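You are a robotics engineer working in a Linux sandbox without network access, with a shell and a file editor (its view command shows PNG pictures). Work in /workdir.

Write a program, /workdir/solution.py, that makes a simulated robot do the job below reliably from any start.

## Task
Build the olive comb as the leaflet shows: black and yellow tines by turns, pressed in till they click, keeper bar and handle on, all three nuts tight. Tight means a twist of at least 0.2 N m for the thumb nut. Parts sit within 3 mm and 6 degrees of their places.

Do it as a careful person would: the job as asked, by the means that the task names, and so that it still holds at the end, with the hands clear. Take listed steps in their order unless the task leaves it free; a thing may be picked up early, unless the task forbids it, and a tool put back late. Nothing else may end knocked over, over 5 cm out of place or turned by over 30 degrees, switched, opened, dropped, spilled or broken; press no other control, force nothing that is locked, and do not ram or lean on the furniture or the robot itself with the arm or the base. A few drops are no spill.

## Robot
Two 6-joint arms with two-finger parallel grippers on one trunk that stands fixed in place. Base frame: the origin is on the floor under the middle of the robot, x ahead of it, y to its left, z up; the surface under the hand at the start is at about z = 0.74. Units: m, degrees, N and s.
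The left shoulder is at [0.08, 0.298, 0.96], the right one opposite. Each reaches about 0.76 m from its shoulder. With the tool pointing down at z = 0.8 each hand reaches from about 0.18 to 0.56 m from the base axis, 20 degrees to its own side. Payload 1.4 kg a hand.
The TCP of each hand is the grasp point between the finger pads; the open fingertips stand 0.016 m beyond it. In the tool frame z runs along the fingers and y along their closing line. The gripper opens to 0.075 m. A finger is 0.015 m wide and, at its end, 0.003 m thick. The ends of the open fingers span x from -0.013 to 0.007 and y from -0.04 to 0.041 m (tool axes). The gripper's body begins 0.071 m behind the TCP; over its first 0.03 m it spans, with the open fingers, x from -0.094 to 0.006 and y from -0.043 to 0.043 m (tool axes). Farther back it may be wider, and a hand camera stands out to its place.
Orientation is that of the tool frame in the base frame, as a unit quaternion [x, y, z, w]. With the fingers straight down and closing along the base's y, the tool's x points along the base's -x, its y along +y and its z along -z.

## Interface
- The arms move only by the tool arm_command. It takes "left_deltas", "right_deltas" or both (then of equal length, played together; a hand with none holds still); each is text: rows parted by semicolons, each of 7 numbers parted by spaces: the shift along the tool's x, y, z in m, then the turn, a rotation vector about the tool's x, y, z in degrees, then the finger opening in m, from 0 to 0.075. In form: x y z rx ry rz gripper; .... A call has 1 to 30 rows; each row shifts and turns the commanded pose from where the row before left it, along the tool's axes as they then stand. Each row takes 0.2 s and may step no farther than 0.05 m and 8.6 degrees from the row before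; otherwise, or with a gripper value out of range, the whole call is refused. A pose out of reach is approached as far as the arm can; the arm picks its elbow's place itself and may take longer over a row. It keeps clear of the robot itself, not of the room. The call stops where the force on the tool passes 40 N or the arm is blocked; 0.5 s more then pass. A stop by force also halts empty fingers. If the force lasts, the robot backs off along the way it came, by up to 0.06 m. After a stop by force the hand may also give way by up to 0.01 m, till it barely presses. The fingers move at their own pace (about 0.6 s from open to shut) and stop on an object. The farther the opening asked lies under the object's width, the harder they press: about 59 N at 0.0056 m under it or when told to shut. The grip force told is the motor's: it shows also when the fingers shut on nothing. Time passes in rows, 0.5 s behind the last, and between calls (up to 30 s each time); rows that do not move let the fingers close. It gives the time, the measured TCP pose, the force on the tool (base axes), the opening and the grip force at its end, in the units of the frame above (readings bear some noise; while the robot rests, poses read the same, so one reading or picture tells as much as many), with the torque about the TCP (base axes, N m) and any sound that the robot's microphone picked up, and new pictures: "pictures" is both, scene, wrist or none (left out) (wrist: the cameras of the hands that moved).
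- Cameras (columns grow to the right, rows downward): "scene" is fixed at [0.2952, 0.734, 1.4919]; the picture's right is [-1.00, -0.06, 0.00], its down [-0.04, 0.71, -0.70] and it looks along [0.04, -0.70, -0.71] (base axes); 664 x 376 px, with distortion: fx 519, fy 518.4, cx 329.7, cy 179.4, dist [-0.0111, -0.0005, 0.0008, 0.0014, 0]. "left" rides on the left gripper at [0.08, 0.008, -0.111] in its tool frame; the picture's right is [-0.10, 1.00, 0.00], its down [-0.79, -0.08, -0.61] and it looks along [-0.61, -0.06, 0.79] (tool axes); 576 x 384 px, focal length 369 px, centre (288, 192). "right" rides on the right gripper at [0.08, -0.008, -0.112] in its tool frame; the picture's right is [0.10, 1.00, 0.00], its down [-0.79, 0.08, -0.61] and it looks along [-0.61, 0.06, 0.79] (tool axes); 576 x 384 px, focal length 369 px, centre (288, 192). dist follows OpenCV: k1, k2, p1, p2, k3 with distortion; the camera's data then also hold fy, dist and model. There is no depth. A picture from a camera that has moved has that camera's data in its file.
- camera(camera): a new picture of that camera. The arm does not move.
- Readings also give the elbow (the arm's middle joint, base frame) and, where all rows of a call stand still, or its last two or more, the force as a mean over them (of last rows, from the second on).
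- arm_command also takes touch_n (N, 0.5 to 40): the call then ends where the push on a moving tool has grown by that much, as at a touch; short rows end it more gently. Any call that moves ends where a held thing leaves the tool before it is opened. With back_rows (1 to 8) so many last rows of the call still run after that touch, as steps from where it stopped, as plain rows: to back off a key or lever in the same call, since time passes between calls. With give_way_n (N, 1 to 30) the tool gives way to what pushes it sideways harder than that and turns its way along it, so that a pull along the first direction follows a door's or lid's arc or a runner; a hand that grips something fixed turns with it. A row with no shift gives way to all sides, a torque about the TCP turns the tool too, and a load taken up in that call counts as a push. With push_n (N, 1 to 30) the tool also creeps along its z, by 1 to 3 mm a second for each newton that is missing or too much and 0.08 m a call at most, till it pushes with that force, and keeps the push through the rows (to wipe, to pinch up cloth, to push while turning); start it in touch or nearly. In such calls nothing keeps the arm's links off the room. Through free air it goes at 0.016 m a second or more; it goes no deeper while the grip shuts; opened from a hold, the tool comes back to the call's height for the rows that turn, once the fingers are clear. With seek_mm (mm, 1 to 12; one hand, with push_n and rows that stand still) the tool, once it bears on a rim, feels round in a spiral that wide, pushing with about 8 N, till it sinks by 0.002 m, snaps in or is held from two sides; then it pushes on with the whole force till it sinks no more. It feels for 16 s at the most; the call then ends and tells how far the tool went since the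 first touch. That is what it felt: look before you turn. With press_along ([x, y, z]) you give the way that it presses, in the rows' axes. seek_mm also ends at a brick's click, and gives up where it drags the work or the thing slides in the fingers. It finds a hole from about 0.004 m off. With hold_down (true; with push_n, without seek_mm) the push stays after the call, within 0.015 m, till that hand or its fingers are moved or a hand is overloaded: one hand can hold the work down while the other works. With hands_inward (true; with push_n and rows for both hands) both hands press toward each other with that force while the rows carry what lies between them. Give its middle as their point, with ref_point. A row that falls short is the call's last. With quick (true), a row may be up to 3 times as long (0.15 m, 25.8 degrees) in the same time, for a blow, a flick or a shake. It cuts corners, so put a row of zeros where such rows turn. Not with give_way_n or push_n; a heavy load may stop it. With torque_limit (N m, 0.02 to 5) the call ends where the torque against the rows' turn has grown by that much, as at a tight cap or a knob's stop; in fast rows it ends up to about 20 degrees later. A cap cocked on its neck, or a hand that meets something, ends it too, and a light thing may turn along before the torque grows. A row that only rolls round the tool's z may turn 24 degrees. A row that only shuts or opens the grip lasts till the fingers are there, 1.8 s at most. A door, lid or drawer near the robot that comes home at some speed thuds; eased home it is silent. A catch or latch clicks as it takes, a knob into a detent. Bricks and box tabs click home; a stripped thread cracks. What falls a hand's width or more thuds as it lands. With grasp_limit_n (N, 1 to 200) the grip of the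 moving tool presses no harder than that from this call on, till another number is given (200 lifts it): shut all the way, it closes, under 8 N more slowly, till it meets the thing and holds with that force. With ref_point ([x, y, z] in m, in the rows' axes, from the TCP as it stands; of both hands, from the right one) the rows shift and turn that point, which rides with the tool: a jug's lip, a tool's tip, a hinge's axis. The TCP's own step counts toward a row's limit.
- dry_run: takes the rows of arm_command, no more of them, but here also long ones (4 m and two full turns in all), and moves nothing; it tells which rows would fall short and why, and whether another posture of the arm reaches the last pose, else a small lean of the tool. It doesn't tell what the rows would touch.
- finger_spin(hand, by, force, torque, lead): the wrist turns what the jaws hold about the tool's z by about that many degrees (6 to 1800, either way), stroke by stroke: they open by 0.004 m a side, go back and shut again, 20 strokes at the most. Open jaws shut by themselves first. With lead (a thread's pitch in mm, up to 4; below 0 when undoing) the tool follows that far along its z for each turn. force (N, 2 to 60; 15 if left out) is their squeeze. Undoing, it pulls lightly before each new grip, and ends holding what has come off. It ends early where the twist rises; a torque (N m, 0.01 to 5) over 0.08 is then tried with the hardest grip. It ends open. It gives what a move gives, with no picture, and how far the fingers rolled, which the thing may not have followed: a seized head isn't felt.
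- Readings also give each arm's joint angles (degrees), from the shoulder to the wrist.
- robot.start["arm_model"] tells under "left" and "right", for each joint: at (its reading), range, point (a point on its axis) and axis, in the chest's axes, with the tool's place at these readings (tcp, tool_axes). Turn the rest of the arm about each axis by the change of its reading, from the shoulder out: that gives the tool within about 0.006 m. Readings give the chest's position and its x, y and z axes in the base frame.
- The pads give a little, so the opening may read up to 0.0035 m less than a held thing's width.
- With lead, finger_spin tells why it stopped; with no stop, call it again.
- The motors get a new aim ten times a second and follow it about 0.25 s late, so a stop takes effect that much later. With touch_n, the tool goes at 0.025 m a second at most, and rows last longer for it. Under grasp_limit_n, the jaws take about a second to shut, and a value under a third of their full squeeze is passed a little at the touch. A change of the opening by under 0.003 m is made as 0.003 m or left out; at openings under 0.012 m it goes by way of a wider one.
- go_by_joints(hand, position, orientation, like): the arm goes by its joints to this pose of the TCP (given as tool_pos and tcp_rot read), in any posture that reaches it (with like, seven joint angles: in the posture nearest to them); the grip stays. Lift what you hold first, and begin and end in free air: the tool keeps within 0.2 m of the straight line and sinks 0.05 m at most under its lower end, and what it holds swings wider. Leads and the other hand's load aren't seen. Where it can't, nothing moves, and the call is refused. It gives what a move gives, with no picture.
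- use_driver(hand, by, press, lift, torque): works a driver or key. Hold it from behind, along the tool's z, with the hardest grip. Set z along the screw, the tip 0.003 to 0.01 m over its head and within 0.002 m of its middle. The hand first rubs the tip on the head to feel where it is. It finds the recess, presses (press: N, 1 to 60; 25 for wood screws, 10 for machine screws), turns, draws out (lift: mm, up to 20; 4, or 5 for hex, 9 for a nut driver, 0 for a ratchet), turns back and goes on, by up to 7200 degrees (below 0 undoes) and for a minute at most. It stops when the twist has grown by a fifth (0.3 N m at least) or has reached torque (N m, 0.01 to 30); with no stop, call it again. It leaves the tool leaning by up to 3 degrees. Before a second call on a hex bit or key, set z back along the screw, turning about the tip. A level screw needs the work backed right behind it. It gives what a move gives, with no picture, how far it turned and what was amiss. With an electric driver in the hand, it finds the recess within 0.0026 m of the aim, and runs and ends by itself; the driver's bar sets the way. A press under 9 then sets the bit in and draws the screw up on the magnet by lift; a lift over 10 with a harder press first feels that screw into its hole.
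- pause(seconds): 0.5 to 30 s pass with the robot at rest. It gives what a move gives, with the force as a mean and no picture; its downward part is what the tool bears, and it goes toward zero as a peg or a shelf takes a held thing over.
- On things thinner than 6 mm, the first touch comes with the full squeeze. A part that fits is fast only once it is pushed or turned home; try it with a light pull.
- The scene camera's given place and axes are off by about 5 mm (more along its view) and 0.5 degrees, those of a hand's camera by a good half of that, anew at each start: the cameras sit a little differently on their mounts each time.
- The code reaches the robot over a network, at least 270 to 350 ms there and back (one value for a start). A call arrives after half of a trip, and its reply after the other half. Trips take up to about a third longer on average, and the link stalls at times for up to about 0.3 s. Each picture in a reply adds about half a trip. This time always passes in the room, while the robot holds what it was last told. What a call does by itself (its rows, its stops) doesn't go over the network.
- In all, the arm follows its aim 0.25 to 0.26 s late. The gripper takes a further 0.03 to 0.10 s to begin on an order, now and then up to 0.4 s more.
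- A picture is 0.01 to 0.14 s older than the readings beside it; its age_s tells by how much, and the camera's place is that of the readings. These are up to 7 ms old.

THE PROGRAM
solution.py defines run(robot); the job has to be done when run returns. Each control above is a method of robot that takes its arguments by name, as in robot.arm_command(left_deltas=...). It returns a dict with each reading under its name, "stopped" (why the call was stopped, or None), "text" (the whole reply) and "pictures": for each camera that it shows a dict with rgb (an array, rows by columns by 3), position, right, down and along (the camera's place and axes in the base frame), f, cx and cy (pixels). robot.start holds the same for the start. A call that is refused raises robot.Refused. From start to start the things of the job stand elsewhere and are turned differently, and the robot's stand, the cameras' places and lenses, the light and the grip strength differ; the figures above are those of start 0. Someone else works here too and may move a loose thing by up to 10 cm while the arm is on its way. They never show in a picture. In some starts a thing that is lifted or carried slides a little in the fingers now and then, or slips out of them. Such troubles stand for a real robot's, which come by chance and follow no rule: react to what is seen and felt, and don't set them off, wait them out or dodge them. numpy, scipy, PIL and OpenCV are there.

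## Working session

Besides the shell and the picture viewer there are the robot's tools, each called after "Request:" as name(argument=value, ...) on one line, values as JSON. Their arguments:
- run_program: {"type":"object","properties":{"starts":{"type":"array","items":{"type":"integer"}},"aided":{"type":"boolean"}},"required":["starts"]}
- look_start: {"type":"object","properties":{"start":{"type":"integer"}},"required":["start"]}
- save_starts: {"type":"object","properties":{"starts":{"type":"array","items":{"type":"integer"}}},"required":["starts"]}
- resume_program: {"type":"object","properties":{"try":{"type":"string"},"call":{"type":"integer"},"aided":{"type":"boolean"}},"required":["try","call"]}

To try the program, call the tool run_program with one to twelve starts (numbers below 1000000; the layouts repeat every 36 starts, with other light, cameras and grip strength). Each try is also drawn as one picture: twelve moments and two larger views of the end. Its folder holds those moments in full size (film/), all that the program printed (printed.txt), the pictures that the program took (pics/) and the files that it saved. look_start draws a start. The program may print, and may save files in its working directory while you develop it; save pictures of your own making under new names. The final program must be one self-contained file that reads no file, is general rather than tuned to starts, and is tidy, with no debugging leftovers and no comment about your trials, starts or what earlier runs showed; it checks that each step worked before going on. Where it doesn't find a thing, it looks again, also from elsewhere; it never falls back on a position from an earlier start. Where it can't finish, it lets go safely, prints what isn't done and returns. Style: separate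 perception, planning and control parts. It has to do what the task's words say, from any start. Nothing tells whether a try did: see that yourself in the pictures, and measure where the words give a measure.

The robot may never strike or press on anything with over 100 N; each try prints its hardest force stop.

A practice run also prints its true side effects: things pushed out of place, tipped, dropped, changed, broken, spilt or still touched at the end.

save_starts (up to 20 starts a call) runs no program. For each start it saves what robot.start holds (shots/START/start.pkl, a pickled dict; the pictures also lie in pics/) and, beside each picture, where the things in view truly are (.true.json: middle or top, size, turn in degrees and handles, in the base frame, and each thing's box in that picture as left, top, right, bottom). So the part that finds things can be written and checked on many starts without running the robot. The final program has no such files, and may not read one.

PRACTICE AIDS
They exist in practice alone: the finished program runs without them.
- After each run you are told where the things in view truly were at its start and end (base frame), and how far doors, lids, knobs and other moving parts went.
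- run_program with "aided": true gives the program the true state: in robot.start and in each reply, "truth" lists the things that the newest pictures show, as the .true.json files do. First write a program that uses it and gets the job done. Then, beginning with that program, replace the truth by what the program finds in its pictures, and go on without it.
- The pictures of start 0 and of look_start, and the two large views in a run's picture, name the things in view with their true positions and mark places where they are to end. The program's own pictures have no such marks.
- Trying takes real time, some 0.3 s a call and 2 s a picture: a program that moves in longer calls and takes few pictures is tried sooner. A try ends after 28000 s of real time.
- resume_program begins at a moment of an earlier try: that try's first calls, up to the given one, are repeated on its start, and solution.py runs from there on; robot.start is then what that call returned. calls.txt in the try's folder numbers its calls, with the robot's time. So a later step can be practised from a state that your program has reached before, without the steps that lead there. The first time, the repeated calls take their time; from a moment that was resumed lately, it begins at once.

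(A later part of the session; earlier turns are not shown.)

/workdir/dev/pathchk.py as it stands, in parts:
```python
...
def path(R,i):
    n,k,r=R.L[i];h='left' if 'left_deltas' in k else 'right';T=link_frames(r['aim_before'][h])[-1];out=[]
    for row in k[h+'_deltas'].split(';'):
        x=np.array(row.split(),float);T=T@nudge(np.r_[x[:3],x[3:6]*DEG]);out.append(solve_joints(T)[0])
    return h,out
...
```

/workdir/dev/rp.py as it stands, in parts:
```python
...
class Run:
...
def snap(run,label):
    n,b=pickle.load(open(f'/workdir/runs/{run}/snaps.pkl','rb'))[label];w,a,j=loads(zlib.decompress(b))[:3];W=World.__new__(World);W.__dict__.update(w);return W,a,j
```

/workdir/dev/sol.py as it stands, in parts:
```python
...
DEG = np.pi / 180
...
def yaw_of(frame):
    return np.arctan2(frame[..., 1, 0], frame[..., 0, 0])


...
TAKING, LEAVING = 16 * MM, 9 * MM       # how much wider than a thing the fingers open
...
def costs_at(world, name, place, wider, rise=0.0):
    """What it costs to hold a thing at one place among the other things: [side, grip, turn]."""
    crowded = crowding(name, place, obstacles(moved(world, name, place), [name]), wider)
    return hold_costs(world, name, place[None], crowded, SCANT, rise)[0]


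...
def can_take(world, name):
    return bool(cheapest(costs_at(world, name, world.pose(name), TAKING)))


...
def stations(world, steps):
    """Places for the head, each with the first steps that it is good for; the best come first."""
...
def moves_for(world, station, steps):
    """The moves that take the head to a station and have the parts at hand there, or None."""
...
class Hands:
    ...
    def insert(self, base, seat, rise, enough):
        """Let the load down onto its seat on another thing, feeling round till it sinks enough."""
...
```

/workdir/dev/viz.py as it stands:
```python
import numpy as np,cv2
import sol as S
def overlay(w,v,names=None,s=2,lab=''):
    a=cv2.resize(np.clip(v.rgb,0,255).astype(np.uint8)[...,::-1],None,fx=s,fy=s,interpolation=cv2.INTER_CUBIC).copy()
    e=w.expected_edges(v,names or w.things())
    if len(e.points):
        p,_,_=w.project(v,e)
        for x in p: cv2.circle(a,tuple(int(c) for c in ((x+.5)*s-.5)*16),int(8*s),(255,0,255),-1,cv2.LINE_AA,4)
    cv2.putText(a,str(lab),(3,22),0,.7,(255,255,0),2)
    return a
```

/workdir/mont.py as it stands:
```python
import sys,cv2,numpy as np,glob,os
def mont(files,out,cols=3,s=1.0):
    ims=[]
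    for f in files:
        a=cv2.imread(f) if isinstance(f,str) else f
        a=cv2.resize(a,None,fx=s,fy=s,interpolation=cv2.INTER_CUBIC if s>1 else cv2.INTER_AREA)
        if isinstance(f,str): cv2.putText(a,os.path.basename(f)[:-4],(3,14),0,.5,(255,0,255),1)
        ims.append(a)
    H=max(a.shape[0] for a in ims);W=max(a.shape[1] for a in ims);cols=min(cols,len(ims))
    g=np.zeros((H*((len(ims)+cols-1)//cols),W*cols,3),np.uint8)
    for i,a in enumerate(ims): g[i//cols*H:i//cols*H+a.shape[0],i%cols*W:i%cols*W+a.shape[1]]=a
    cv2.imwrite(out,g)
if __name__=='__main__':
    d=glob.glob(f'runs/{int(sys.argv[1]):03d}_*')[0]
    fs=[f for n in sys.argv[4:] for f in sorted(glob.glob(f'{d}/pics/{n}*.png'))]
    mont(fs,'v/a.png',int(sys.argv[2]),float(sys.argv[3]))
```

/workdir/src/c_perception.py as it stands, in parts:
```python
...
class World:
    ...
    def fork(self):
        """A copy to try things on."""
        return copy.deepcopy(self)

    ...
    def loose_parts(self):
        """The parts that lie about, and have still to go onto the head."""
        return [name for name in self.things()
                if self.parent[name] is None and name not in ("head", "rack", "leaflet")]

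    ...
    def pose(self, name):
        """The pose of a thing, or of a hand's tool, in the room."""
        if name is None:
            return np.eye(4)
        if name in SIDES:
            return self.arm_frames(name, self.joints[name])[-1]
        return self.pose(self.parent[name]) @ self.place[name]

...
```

```bash
cd /workdir && cat dev/rp.py dev/rec.py
```

```text
import pickle,glob,zlib,sys,os,numpy as np,cv2,json
sys.path.insert(0,'/workdir');sys.path.insert(0,'/workdir/dev')
from mont import mont
from sol import *
import sol as S
from viz import overlay
np.set_printoptions(precision=2,suppress=True,linewidth=200)
class U(pickle.Unpickler):
    def find_class(s,m,n): return getattr(S,n) if m in('solution','__main__','solx') else super().find_class(m,n)
def loads(b):
    import io;return U(io.BytesIO(b)).load()
class Run:
    def __init__(s,run):
        s.d=sorted(glob.glob(f'/workdir/runs/{run}*'))[0] if not os.path.isdir(f'/workdir/runs/{run}') else f'/workdir/runs/{run}';s.L=pickle.load(open(s.d+'/log.pkl','rb'))
        s.P=[i for i,(n,k,r) in enumerate(s.L) if r.get('pictures')]
    def pic(s,i,c=None):
        r=s.L[i][2];c=c or list(r['pictures'])[0];p=dict(r['pictures'][c])
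        if p['rgb'] is None: p['rgb']=cv2.imread(sorted(glob.glob(f'{s.d}/pics/*_{c}.png'),key=lambda f:int(os.path.basename(f).split('_')[0]))[-sum(1 for k in s.P if k>=i and c in s.L[k][2]['pictures'])])[...,::-1]
        return c,p
    def bgr(s,i,c=None):
        a=np.ascontiguousarray(s.pic(i,c)[1]['rgb'][...,::-1]).copy();cv2.putText(a,str(i),(3,22),0,.7,(255,255,0),2);return a
    def world(s,i):
        w=World.__new__(World);w.__dict__.update(loads(zlib.decompress(s.L[i][2]['world'])));s.read(w,i);return w
    def read(s,w,i):
        a=Arms.__new__(Arms);a.world=w
        while 'left_tool_pos' not in s.L[i][2]: i-=1
        a.take_readings(s.L[i][2])
    def view(s,i,w=None,c=None):
        w=w or s.world(i);c,p=s.pic(i,c);v=View(c,p)
        if c in SIDES: v.hide_fingers(w.mount[c],w.gap[c])
        v.classify(w.eye(c));return w,v
def show(ims,cols=2,s=1): mont(ims,'/workdir/v/a.png',cols,s)
if __name__=='__main__':
    R=Run(sys.argv[1]);print(R.P);show([R.bgr(int(i)) for i in sys.argv[4:]],int(sys.argv[2]),float(sys.argv[3]))
def snap(run,label):
    n,b=pickle.load(open(f'/workdir/runs/{run}/snaps.pkl','rb'))[label];w,a,j=loads(zlib.decompress(b))[:3];W=World.__new__(World);W.__dict__.update(w);return W,a,j

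# ---------------- dev only
import pickle, time as _time, traceback, base64, zlib
np.set_printoptions(precision=2, suppress=True, linewidth=200)
_OUT = []
import sys as _sys, types as _types
_m = _sys.modules['solx'] = _types.ModuleType('solx')
for _c in (Lead, Step): _c.__module__ = 'solx'; setattr(_m, _c.__name__, _c)
_REC = None
def say(*a):
    _OUT.append('[%d %.0f] ' % (len(_REC.log) - 1, _REC.t) + ' '.join(('%.2f' % x) if isinstance(x, float) else str(x) for x in a))
class Rec:
    def __init__(s, robot):
        global _REC
        _REC = s
        s.robot = robot; s.start = robot.start; s.Refused = robot.Refused; s.log = [('start', {}, robot.start)]; s.t = robot.start.get('time', 0); s.snaps = {}; s.job = None; s.t0 = _time.time()
    def __getattr__(s, name):
        def f(**kw):
            r = getattr(s.robot, name)(**kw)
            k = dict(r); s.t = r.get('time', s.t)
            if r.get('pictures'):
                k['pictures'] = {c: {**p, 'rgb': None} for c, p in r['pictures'].items()}
                if s.job: k['world'] = zlib.compress(pickle.dumps(s.job.world.__dict__), 1)
            if s.job: k['aim_before'] = dict(s.job.arms.aim)
            k['real'] = _time.time() - s.t0
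            s.log.append((name, kw, k))
            extra = [l for l in r['text'].split('\n') if 'out of reach' in l or not l.startswith(('time', 'left', 'right', 'chest', 'stops so', 'stopped'))]
            if name != 'camera' and (extra or r.get('stopped')): say('  TEXT', r.get('stopped') or '', '|'.join(extra)[:300])
            return r
        return f
    def snap(s, label):
        j = s.job
        s.snaps[label] = (len(s.log) - 1 + SNAP_BASE * (s.start['time'] > 0), zlib.compress(pickle.dumps((j.world.__dict__, {k: v for k, v in j.arms.__dict__.items() if k not in ('robot', 'world', 'reply')}, {k: v for k, v in j.__dict__.items() if k not in ('arms', 'world', 'lookout', 'hands', 'start')}, {k: v for k, v in j.hands.__dict__.items() if k not in ('arms', 'world', 'lookout')})), 1))
        say('SNAP', label)
    def save(s):
        say('real time', _time.time() - s.t0, 'cpu', _time.process_time(), 'pictures', sum(len(r.get('pictures') or ()) for _, _, r in s.log))
        pickle.dump(s.log, open('log.pkl', 'wb')); pickle.dump(s.snaps, open('snaps.pkl', 'wb')); open('out.txt', 'w').write('\n'.join(_OUT) + '\n')
_fitted = fitted
_M = []
def fitted(*a, **k):
    t, m = _fitted(*a, **k); _M.append('%d/%d' % (m.shown, m.expected)); return t, m
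def _seeing(f):
    def g(world, view, name, *a, **k):
        before = world.place[name]; _M.clear()
        tool = world.pose(view.camera)
        ok = f(world, view, name, *a, **k); d = inverse(before) @ world.place[name]
        say('  ' + f.__name__, view.camera, name, ok, *_M, (d[:3, 3] / MM).round(1), (rotation_vector(d) / DEG).round(1), 'arm', ((world.pose(view.camera) - tool)[:3, 3] / MM).round(1))
        return ok
    return g
track, recognise = _seeing(track), _seeing(recognise)
def _moving(f):
    def g(self, side, goal, *a, **k):
        r = f(self, side, goal, *a, **k)
        say('   ', f.__name__, side[0], (goal[:3, 3] / MM).round(), 'lean %d' % round(np.arccos(-goal[2, 2]) / DEG), 'miss', (self.miss(side, goal) / MM).round(1), 'bias', (self.lead[side].terms[:, 0] / DEG).round(1), self.lead[side].terms[:, 1].round(1), 'F', self.reply[side + '_contact_force'], 'gap %.1f' % (self.world.gap[side] / MM))
        return r
    return g
Arms.travel, Arms.glide = _moving(Arms.travel), _moving(Arms.glide)
def _short(x):
    if isinstance(x, np.ndarray): return '(%.3f %.3f %d)' % (x[0, 3], x[1, 3], yaw_of(x) / DEG) if x.shape == (4, 4) else str(x.round(3)) if x.size < 7 else 'arr%d' % len(x)
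    if isinstance(x, Step): return x.name
    if isinstance(x, View): return 'v'
    if isinstance(x, (tuple, list)): return '(' + ' '.join(map(_short, x)) + ')'
    return '%.4f' % x if isinstance(x, float) else str(x)[:30]
def _traced(f):
    def g(self, *a, **k):
        say('>', f.__name__, *map(_short, a))
        r = f(self, *a, **k)
        if r is not None: say('<', f.__name__, _short(r))
        return r
    return g
for _c, _names in ((Hands, 'take insert set_down let_go move put_back slide'), (NutRunner, 'wring run_down'), (Lookout, 'survey find_again find sits review'), (Arms, 'press twist')):
    for _n in _names.split():
        if hasattr(_c, _n): setattr(_c, _n, _traced(getattr(_c, _n)))
_hos = height_over_seat
def height_over_seat(world, view, name, seat):
    _M.clear(); h = _hos(world, view, name, seat); say('  HEIGHT', name, h and float(h / MM), *_M, truth(name[:3], world.pose(name)[:3, 3])); return h
_pa = plan_arrangement
def plan_arrangement(world, steps):
    t = _time.process_time(); m = _pa(world, steps); say('  PLAN', _short(m[::-1]), 'cpu', _time.process_time() - t); return m
_do = Job.do
def _do2(self, step):
    try: return _do(self, step)
    except Trouble as t:
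        say('TROUBLE', t, [f.name for f in traceback.extract_tb(t.__traceback__) if f.name != 'g'][2:]); _REC.snap('trouble%d' % (len(_REC.log) - 1)); raise
Job.do = _do2
def truth(name, near=None):
    for _, _, r in _REC.log[::-1]:
        if r.get('pictures'):
            ts = [t for t in r.get('truth') or [] if name in t['name']]
            if near is not None: ts = sorted(ts, key=lambda t: length(np.array(t['centre']) - near))[:1]
            return [(t['centre'], t['yaw'], t['tilt']) for t in ts]
def run(robot):
    rec = Rec(robot)
    try:
        resumed = robot.start.get('time', 1) > 0
        if resumed:
            first = robot.start if 'left_tool_pos' in robot.start else robot.pause(seconds=0.5)
            rec.start = {**first, 'pictures': {'scene': dict(right=[1, 0, 0], down=[0, 1, 0], along=[0, 0, 1], position=[0, 0, 0])}}
        job = rec.job = Job(rec)
        if SNAP and resumed:
            w, a, j, h = pickle.loads(zlib.decompress(base64.b64decode(SNAP)))
            job.world.__dict__.update(w); job.arms.__dict__.update(a); job.__dict__.update(j); job.hands.__dict__.update(h)
        main(job, rec, SNAP_LABEL if resumed else None)
    except Exception:
        say(traceback.format_exc()); print(_OUT[-1][-200:])
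    finally:
        rec.save()
```

```bash
cd /workdir/dev && export OMP_NUM_THREADS=1 && cat > tt.py <<'EOF'
from rp import *
# tt.py RUN name from to : true track of a thing
R=Run(sys.argv[1]);last=None
for i in R.P:
    if int(sys.argv[3])<=i<=int(sys.argv[4]):
        T=[(t['name'][-6:],[round(c*1e3) for c in t['centre']],round(t['yaw']),t['tilt']) for t in R.L[i][2]['truth'] if any(n in t['name'] for n in sys.argv[2].split(','))]
        seen=last or {}
        new=[t for t in T if seen.get(t[0])!=t]
        if new: print(i,*new)
        last={**seen,**{t[0]:t for t in T}}
EOF
python tt.py 018_start47 bar,handle 0 200; echo; python tt.py 018_start54 handle 0 330; python rp.py 018_start47 3 0.7 73 75 80 97 165 172
```

```text
0 ('er bar', [239, -279, 746], -103, 0) ('handle', [339, -355, 753], 169, 0)
80 ('er bar', [241, -279, 746], -103, 0)
97 ('er bar', [243, -279, 746], -103, 0)
172 ('er bar', [245, -279, 746], -103, 0)
190 ('er bar', [291, -23, 746], -100, 0)
197 ('er bar', [411, -48, 881], -100, 1)
199 ('er bar', [455, -60, 864], -100, 0)

0 ('handle', [605, -188, 753], 3, 0)
53 ('handle', [596, -195, 753], 7, 0)
63 ('handle', [592, -197, 753], 10, 0)
73 ('handle', [580, -204, 753], 16, 0)
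294 ('handle', [577, -205, 753], 17, 0)
304 ('handle', [574, -206, 753], 18, 0)
314 ('handle', [572, -207, 753], 19, 0)
[0, 2, 5, 7, 9, 11, 13, 15, 17, 19, 21, 23, 25, 27, 29, 31, 33, 35, 37, 39, 41, 44, 46, 48, 51, 54, 56, 58, 60, 62, 64, 67, 73, 75, 80, 82, 84, 86, 88, 90, 92, 97, 99, 101, 103, 105, 107, 110, 112, 114, 116, 119, 121, 123, 125, 127, 129, 131, 133, 135, 138, 140, 142, 144, 147, 150, 152, 155, 157, 159, 161, 163, 165, 167, 172, 174, 176, 178, 180, 182, 184, 190, 192, 194, 197, 199, 209, 211, 213, 216, 218, 222, 241, 259, 277, 297, 305, 311, 314, 317, 320, 323, 326, 329, 332, 335, 338, 343, 345, 347, 351, 353, 359, 361, 363, 367, 370, 374, 393, 412, 430, 448, 468, 475, 478, 481, 484, 487, 490, 493, 496, 499, 502, 507]
```

View /workdir/v/a.png

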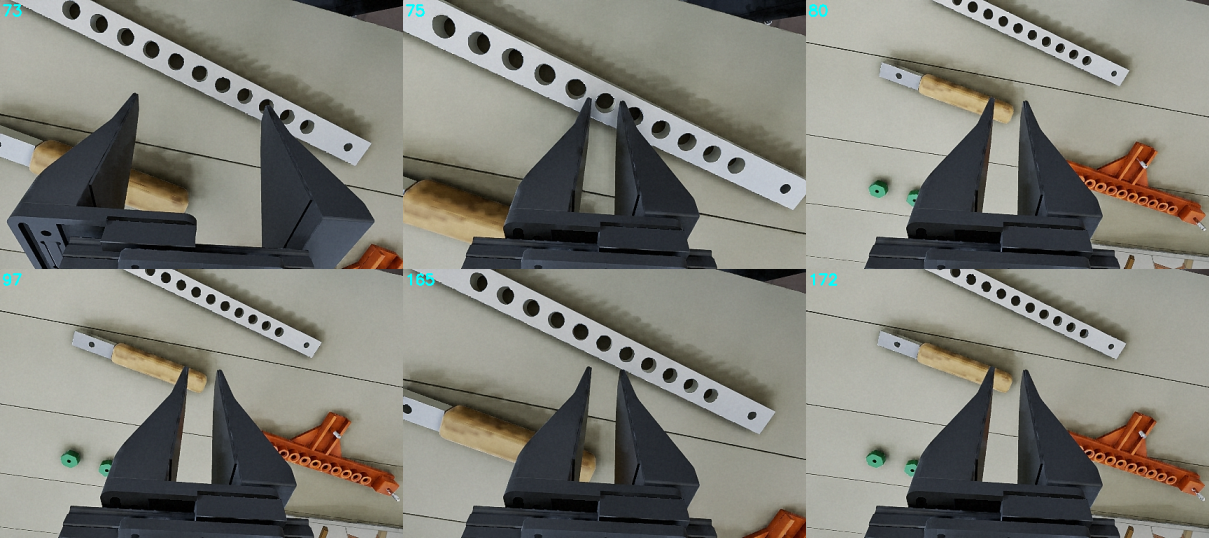

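```bash
cd /workdir/dev && export OMP_NUM_THREADS=1 && cat ../src/d_planning.py && cat top.py | head -30 && cat > /tmp/t.py <<'EOF'
import sys;sys.path.insert(0,'/workdir/dev')
from rp import *
w,a,j=snap('018_start70','surveyed')
for n in w.loose_parts(): print(n,w.pose(n)[:2,3],can_take(w,n))
w,a,j=snap('018_start63','trouble316')
print(w.table,[s.name for s in j['steps']])
for n in w.loose_parts()+['head']: print(n,w.pose(n)[:2,3],yaw_of(w.pose(n))/DEG,can_take(w,n))
print(costs_at(w,'handle',w.pose('handle'),TAKING)[...,0])
for st,sv in stations(w,j['steps']): print(st[:2,3],len(sv),moves_for(w.fork(),st,sv))
EOF
python /tmp/t.py
```

```text
# =============================================================================================
# Planning: reach, room and paths
# =============================================================================================

OPEN = 75 * MM
TRAVEL_Z = TABLE_Z + 130 * MM   # only the leaflet stands higher
LIFT = 20 * MM                  # a way between things begins and ends straight up by this much
PLINTH = np.array([0.182, 0.43, 0.867])     # the upper front corners of what the arms stand on
BULK = np.array([[-17, 0, -9], [-38, 0, -73], [80, 0, -115]]) * MM      # fingers, body, camera
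OFF_PLINTH = np.array([44, 73, 23]) * MM
OFF_SHOULDER = np.array([150, 150, 110]) * MM
SCANT, AMPLE = 3 * MM, 14 * MM  # reserves of reach


def bearing(side, point):
    """The heading from an arm's base to a point."""
    return np.arctan2(point[1] - ARM_BASE[side][1, 3], point[0] - ARM_BASE[side][0, 3])


def nearer_side(point):
    return min(SIDES, key=lambda side: length(point[:2] - ARM_BASE[side][:2, 3]))


def body_room(side, joints):
    """How much nearer to the robot's own body the hand may come in these postures."""
    spots = apply(ARM_BASE[side] @ link_frames(joints)[-1], BULK)
    return np.minimum(length((abs(spots) - PLINTH).clip(0)) - OFF_PLINTH,
                      length(spots[..., :2] - ARM_BASE[side][:2, 3]) - OFF_SHOULDER).min(-1)


def effort(world, side, tools, reserve):
    """How awkward tool poses are for an arm; infinite within a reserve of its limits."""
    joints, spare = map(np.array, world.joints_for(side, tools))
    near = (spare > 0) & (tools[..., 0, 3] < 0.42)
    spare[near] = np.minimum(spare[near], body_room(side, joints[near]))
    to_stops = np.minimum(joints - JOINT_LOW, JOINT_HIGH - joints).min(-1)
    possible = (spare > reserve) & (to_stops / DEG > np.minimum(reserve / MM, 6))
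    cost = (3 * ramp(spare, 30 * MM, 0)**2 + 0.3 * (joints[..., 4] / (30 * DEG))**2
            + 0.2 * (joints[..., 5] / (60 * DEG))**2)
    for mishap in world.mishaps:
        cost = cost + 3 * np.exp(-(((tools - mishap) * [1.5, 1.5, 1.5, 25])**2).sum((-1, -2)))
    return np.where(possible, cost, np.inf)


def in_reach(world, side, tools, reserve):
    return np.isfinite(effort(world, side, tools, reserve))


def obstacles(world, without=()):
    """Points on all the things but these."""
    return np.vstack([apply(world.pose(name), SHAPES[name].cloud) for name in world.things()
                      if name not in without] + [np.zeros((1, 3))])


def room(shape, frame, points, enough=15 * MM):
    """How far a shape at this pose keeps from these points, up to what is enough."""
    local = apply(inverse(frame), points)
    near = (local > shape.corners.min(0) - enough) & (local < shape.corners.max(0) + enough)
    return shape.distance(local[near.all(1)]).min(initial=enough)


def is_clear(world, side, tools, margin=12 * MM):
    """Whether a hand and its load keep away from all other things at all these tool poses."""
    bodies = [(world.shape(name), world.relative(name, side)) for name in world.family(side)]
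    points = obstacles(world, world.family(side))
    return all(room(shape, tool @ place, points, margin) >= margin
               for tool in tools for shape, place in bodies)


def raised(world, side, tool, height):
    """The tool pose lifted till hand and load are above a height, and drawn in till in reach."""
    bulk = np.vstack([apply(world.relative(name, side), world.shape(name).corners)
                      for name in world.family(side)])
    tool = shift(z=max(0, height - apply(tool, bulk)[:, 2].min())) @ tool
    inward = unit(ARM_BASE[side][:2, 3] - tool[:2, 3])
    tools = np.array([shift(*(inward * drawn * MM)) @ tool
                      for drawn in sorted(range(-120, 121, 3), key=abs)])
    return tools[in_reach(world, side, tools, SCANT / 2).argmax()]


def straight_path(world, side, start, goal):
    """The joint readings along a straight way, without those at its start."""
    way = max(length(goal[:3, 3] - start[:3, 3]),
              0.15 * length(rotation_vector(inverse(start) @ goal)))
    shares = np.linspace(0, 1, int(way / (4 * MM)) + 2)[1:]
    return world.joints_for(side, between(start, goal, shares))[0]


def travel_path(world, side, goal, least):
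    """The joint readings along three legs: up, across at the lowest clear height, and down."""
    def climb(tool, height):
        top = raised(world, side, tool, height)[2, 3] - tool[2, 3]
        top = max(top, 0 if is_clear(world, side, [tool]) else LIFT)
        return [raised(world, side, shift(z=z) @ tool, 0) for z in np.linspace(0, top, 8)]

    for height in [*np.arange(least, TRAVEL_Z, 20 * MM), TRAVEL_Z, TRAVEL_Z + 60 * MM]:
        up, down = climb(world.pose(side), height), climb(goal, height)[::-1]
        ends = world.joints_for(side, np.array([up[-1], down[0]]))[0]
        count = int(abs(ends[1] - ends[0]).max() / (3 * DEG)) + 3
        across = [raised(world, side, world.arm_frames(side, joints)[-1], height)
                  for joints in np.linspace(*ends, count)]
        if is_clear(world, side, across):
            break
    return [world.joints_for(side, np.array(leg))[0] for leg in (up[1:], across, [*down[:-1], goal])]


def paced(path, stride):
    """Postures along a path, at most a stride of the tool apart, easing in and out."""
    tools = np.array([link_frames(joints)[-1] for joints in path])
    steps = inverse(tools[:-1]) @ tools[1:]
    passed = np.r_[0, np.cumsum(np.maximum(length(steps[:, :3, 3]),
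                                           0.3 * length(rotation_vector(steps))) + 1e-9)]
    for count in itertools.count(1):
        rank = np.arange(count)
        strides = stride * np.minimum(1, np.minimum(0.3 * (rank + 1), 0.1 * (count - rank)**1.5))
        if strides.sum() >= passed[-1]:
            marks = np.cumsum(strides) * passed[-1] / strides.sum()
            return np.transpose([np.interp(marks, passed, column) for column in path.T])


def viewpoint(world, side, point, distance, roll=0.0):
    """A tool pose from which the hand's camera sees a point past the fingers, or None."""
    for farther, lean in itertools.product((0, 0.05, 0.1, 0.16, 0.24), (0, 12, -12, 24, 36, -24)):
        sight = CAMERA_MOUNT[side] @ shift(*(unit(np.array([0, -0.3, 1])) * (distance + farther)))
        tool = (shift(*point) @ leaning(bearing(side, point) + roll, lean * DEG)
                @ shift(*-sight[:3, 3]))
        if (tool[2, 3] > TRAVEL_Z + 20 * MM and in_reach(world, side, tool, 20 * MM)
                and is_clear(world, side, [tool], 30 * MM)):
            return raised(world, side, tool, TRAVEL_Z)
    return None


def stand_off(world, side, tool, back, aside=0.0):
    """A clear tool pose short of this one, from which the camera sees where the tool will go."""
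    towards_base = np.sign((ARM_BASE[side][:3, 3] - tool[:3, 3]) @ tool[:3, 1])
    for distance in np.arange(back, 0.2, 15 * MM):
        off = raised(world, side, tool @ shift(y=aside * towards_base, z=-distance), 0)
        if is_clear(world, side, [off]):
            break
    return off


def parking(side):
    outward = np.sign(ARM_BASE[side][1, 3])
    return shift(0.2, outward * 0.5, 1.0) @ leaning(outward * 55 * DEG, 0)
from data import *
from tab import truth
ims=[];s=.004
for i in range(36):
    p=pickle.load(open(f'../shots/{i}/start.pkl','rb'))['pictures']['scene']
    X,Y=np.meshgrid(np.arange(1.0,.1,-s),np.arange(.6,-.7,-s),indexing='ij');q=(np.dstack([X,Y,X*0+.745])-p['position'])@np.array([p['right'],p['down'],p['along']]).T
    a=cv2.remap(p['rgb'][...,::-1],(q[...,0]/q[...,2]*p['f']+p['cx']).astype(np.float32),(q[...,1]/q[...,2]*p['f']+p['cy']).astype(np.float32),cv2.INTER_LINEAR)
    uv=lambda x,y:(int((.6-y)/s),int((1-x)/s))
    for y in (.3,-.3): cv2.circle(a,uv(.06,y),int(.47/s),(255,0,0),1)
    import os;os.chdir('..');T=truth(i);os.chdir('dev')
    for t in T:
        c=np.array(t['centre'][:2]);an=np.radians(t['yaw']);e=np.array([[np.cos(an),np.sin(an)],[-np.sin(an),np.cos(an)]])*np.array(t['size'][:2])[:,None]/2
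        cv2.polylines(a,[np.array([uv(*(c+u*e[0]+v*e[1])) for u,v in [(1,1),(1,-1),(-1,-1),(-1,1)]])],True,(0,0,0),1)
    cv2.putText(a,str(i),(3,20),0,.7,(255,0,255),2);ims.append(a)
mont(ims,'../v/a.png',6,1)
bar [ 0.33 -0.21] True
handle [ 0.45 -0.09] True
nut 1 [ 0.59 -0.31] True
nut 2 [ 0.6  -0.13] True
nut 3 [ 0.76 -0.22] True
(array([ 0.19, -0.4 ]), array([0.84, 0.62])) ['handle', 'nut 1']
handle [ 0.26 -0.06] -179.30671670690242 False
nut 1 [ 0.45 -0.21] -9.676372846421679e-13 True
nut 2 [ 0.57 -0.14] 9.038471437356147e-12 True
head [0.29 0.06] 90.40377380837295 True
[[inf inf inf inf inf inf inf inf inf inf inf inf inf inf inf inf inf inf inf inf inf inf inf inf inf inf inf inf inf inf inf inf inf inf inf inf inf inf inf inf inf inf]
 [inf inf inf inf inf inf inf inf inf inf inf inf inf inf inf inf inf inf inf inf inf inf inf inf inf inf inf inf inf inf inf inf inf inf inf inf inf inf inf inf inf inf]]
[0.31 0.06] 2 None
[0.31 0.04] 2 None
[0.31 0.1 ] 2 None
[0.31 0.08] 2 None
[0.31 0.04] 2 None
[0.29 0.18] 2 None
[0.31 0.06] 2 None
[0.31 0.04] 2 None
[0.31 0.1 ] 2 None
[0.31 0.08] 2 None
[0.31 0.04] 2 None
[0.29 0.18] 2 None
[0.31 0.06] 1 None
[0.31 0.08] 1 None
[0.31 0.1 ] 1 None
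[0.31 0.06] 1 None
[0.31 0.06] 1 None
[0.33 0.06] 1 None
[0.31 0.06] 1 None
[0.31 0.08] 1 None
[0.31 0.1 ] 1 None
[0.31 0.06] 1 None
[0.31 0.06] 1 None
[0.33 0.06] 1 None
```

```bash
cd /workdir && export OMP_NUM_THREADS=1 && sed -n 1,140p src/b_shapes.py | grep -n "^[A-Z_, ]* = " ; sed -n 140,296p src/b_shapes.py | grep -n "^[A-Z_, ]* = \|^def "; cat dev/ed.py
```

```text
5:ORANGE, GREEN, YELLOW, BLACK, METAL, WOOD, REDDISH, BRIGHT, DARK, CREASE = range(10)
6:PLAIN = -1                      # hides what lies behind it, but its own edges are not used
8:SOCKET_TOP = 24 * MM
9:SOCKET_X = np.arange(-5, 6) * 20 * MM
10:RACK_TOP = 16 * MM
11:TINE_PEG = 11 * MM              # a tine's origin is under its collar, above the peg
12:TINE_HEIGHT = {BLACK: 88 * MM, YELLOW: 66 * MM}
13:RACK_SLOTS = {BLACK: [shift((i - 2.5) * 36 * MM, 24 * MM, RACK_TOP) for i in range(6)],
15:BAR_SEAT = shift(z=28 * MM)
16:HANDLE_HOLE = 68 * MM           # from the handle's middle, along its y
17:HANDLE_SEAT = shift(y=-62 * MM - HANDLE_HOLE)
18:NUT_WIDTH = 27 * MM
19:NUT_LOBES = 0.8 * MM            # by which its rim is not round
20:PITCH = 1 * MM
32:BAR_STUDS = (Stud(143 * MM, 0, 53 * MM, 40 * MM), Stud(-143 * MM, 0, 53 * MM, 40 * MM))
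33:HANDLE_STUD = Stud(0, -62 * MM, 31.5 * MM, 19 * MM)
5:def thinned(points, spacing):
9:def level(corners, z):
13:def rectangle(x0, x1, y0, y1, z):
17:def circle(x, y, z, radius):
23:def box(x0, x1, y0, y1, z0, z1, look=PLAIN):
27:def cone(x, y, z0, z1, r0, r1, look=PLAIN):
31:def grid(*axes):
35:def head_shape():
59:def rack_shape():
67:def tine_shape(colour):
75:def bar_shape():
86:def handle_shape():
105:def nut_shape():
111:def leaflet_shape():
126:def hand_shape(gap_mm, stroke_mm=0):
145:FINGER_OUTLINE = np.array([[6.47, 24.6, -54], [6.08, 7.47, -11.91], [6.2, 2.55, 15.32],
148:TINES = {f"{word} tine {i + 1}": colour for word, colour in (("yellow", YELLOW), ("black", BLACK))
150:NUTS = ("nut 1", "nut 2", "nut 3")
151:SHAPES = {"head": head_shape(), "rack": rack_shape(), "bar": bar_shape(), "handle": handle_shape(),
154:LYING = {name: shift(z=7.5 * MM) @ turn(y=np.pi / 2 + 4.5 * MM / TINE_HEIGHT[TINES[name]])
def sub(f,a,b):
    import glob
    f=f if '/' in f else glob.glob(f'/workdir/src/{f}_*.py')[0]
    s=open(f).read(); assert s.count(a)==1,(f,s.count(a),a); open(f,'w').write(s.replace(a,b,1))
def cut(f,a,z,b):
    "replace from a up to (not including) z"
    import glob
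    f=f if '/' in f else glob.glob(f'/workdir/src/{f}_*.py')[0]
    s=open(f).read(); assert s.count(a)==1,(f,s.count(a),a); i=s.index(a); j=s.index(z,i+len(a)) if z else len(s); open(f,'w').write(s[:i]+b+s[j:])
```

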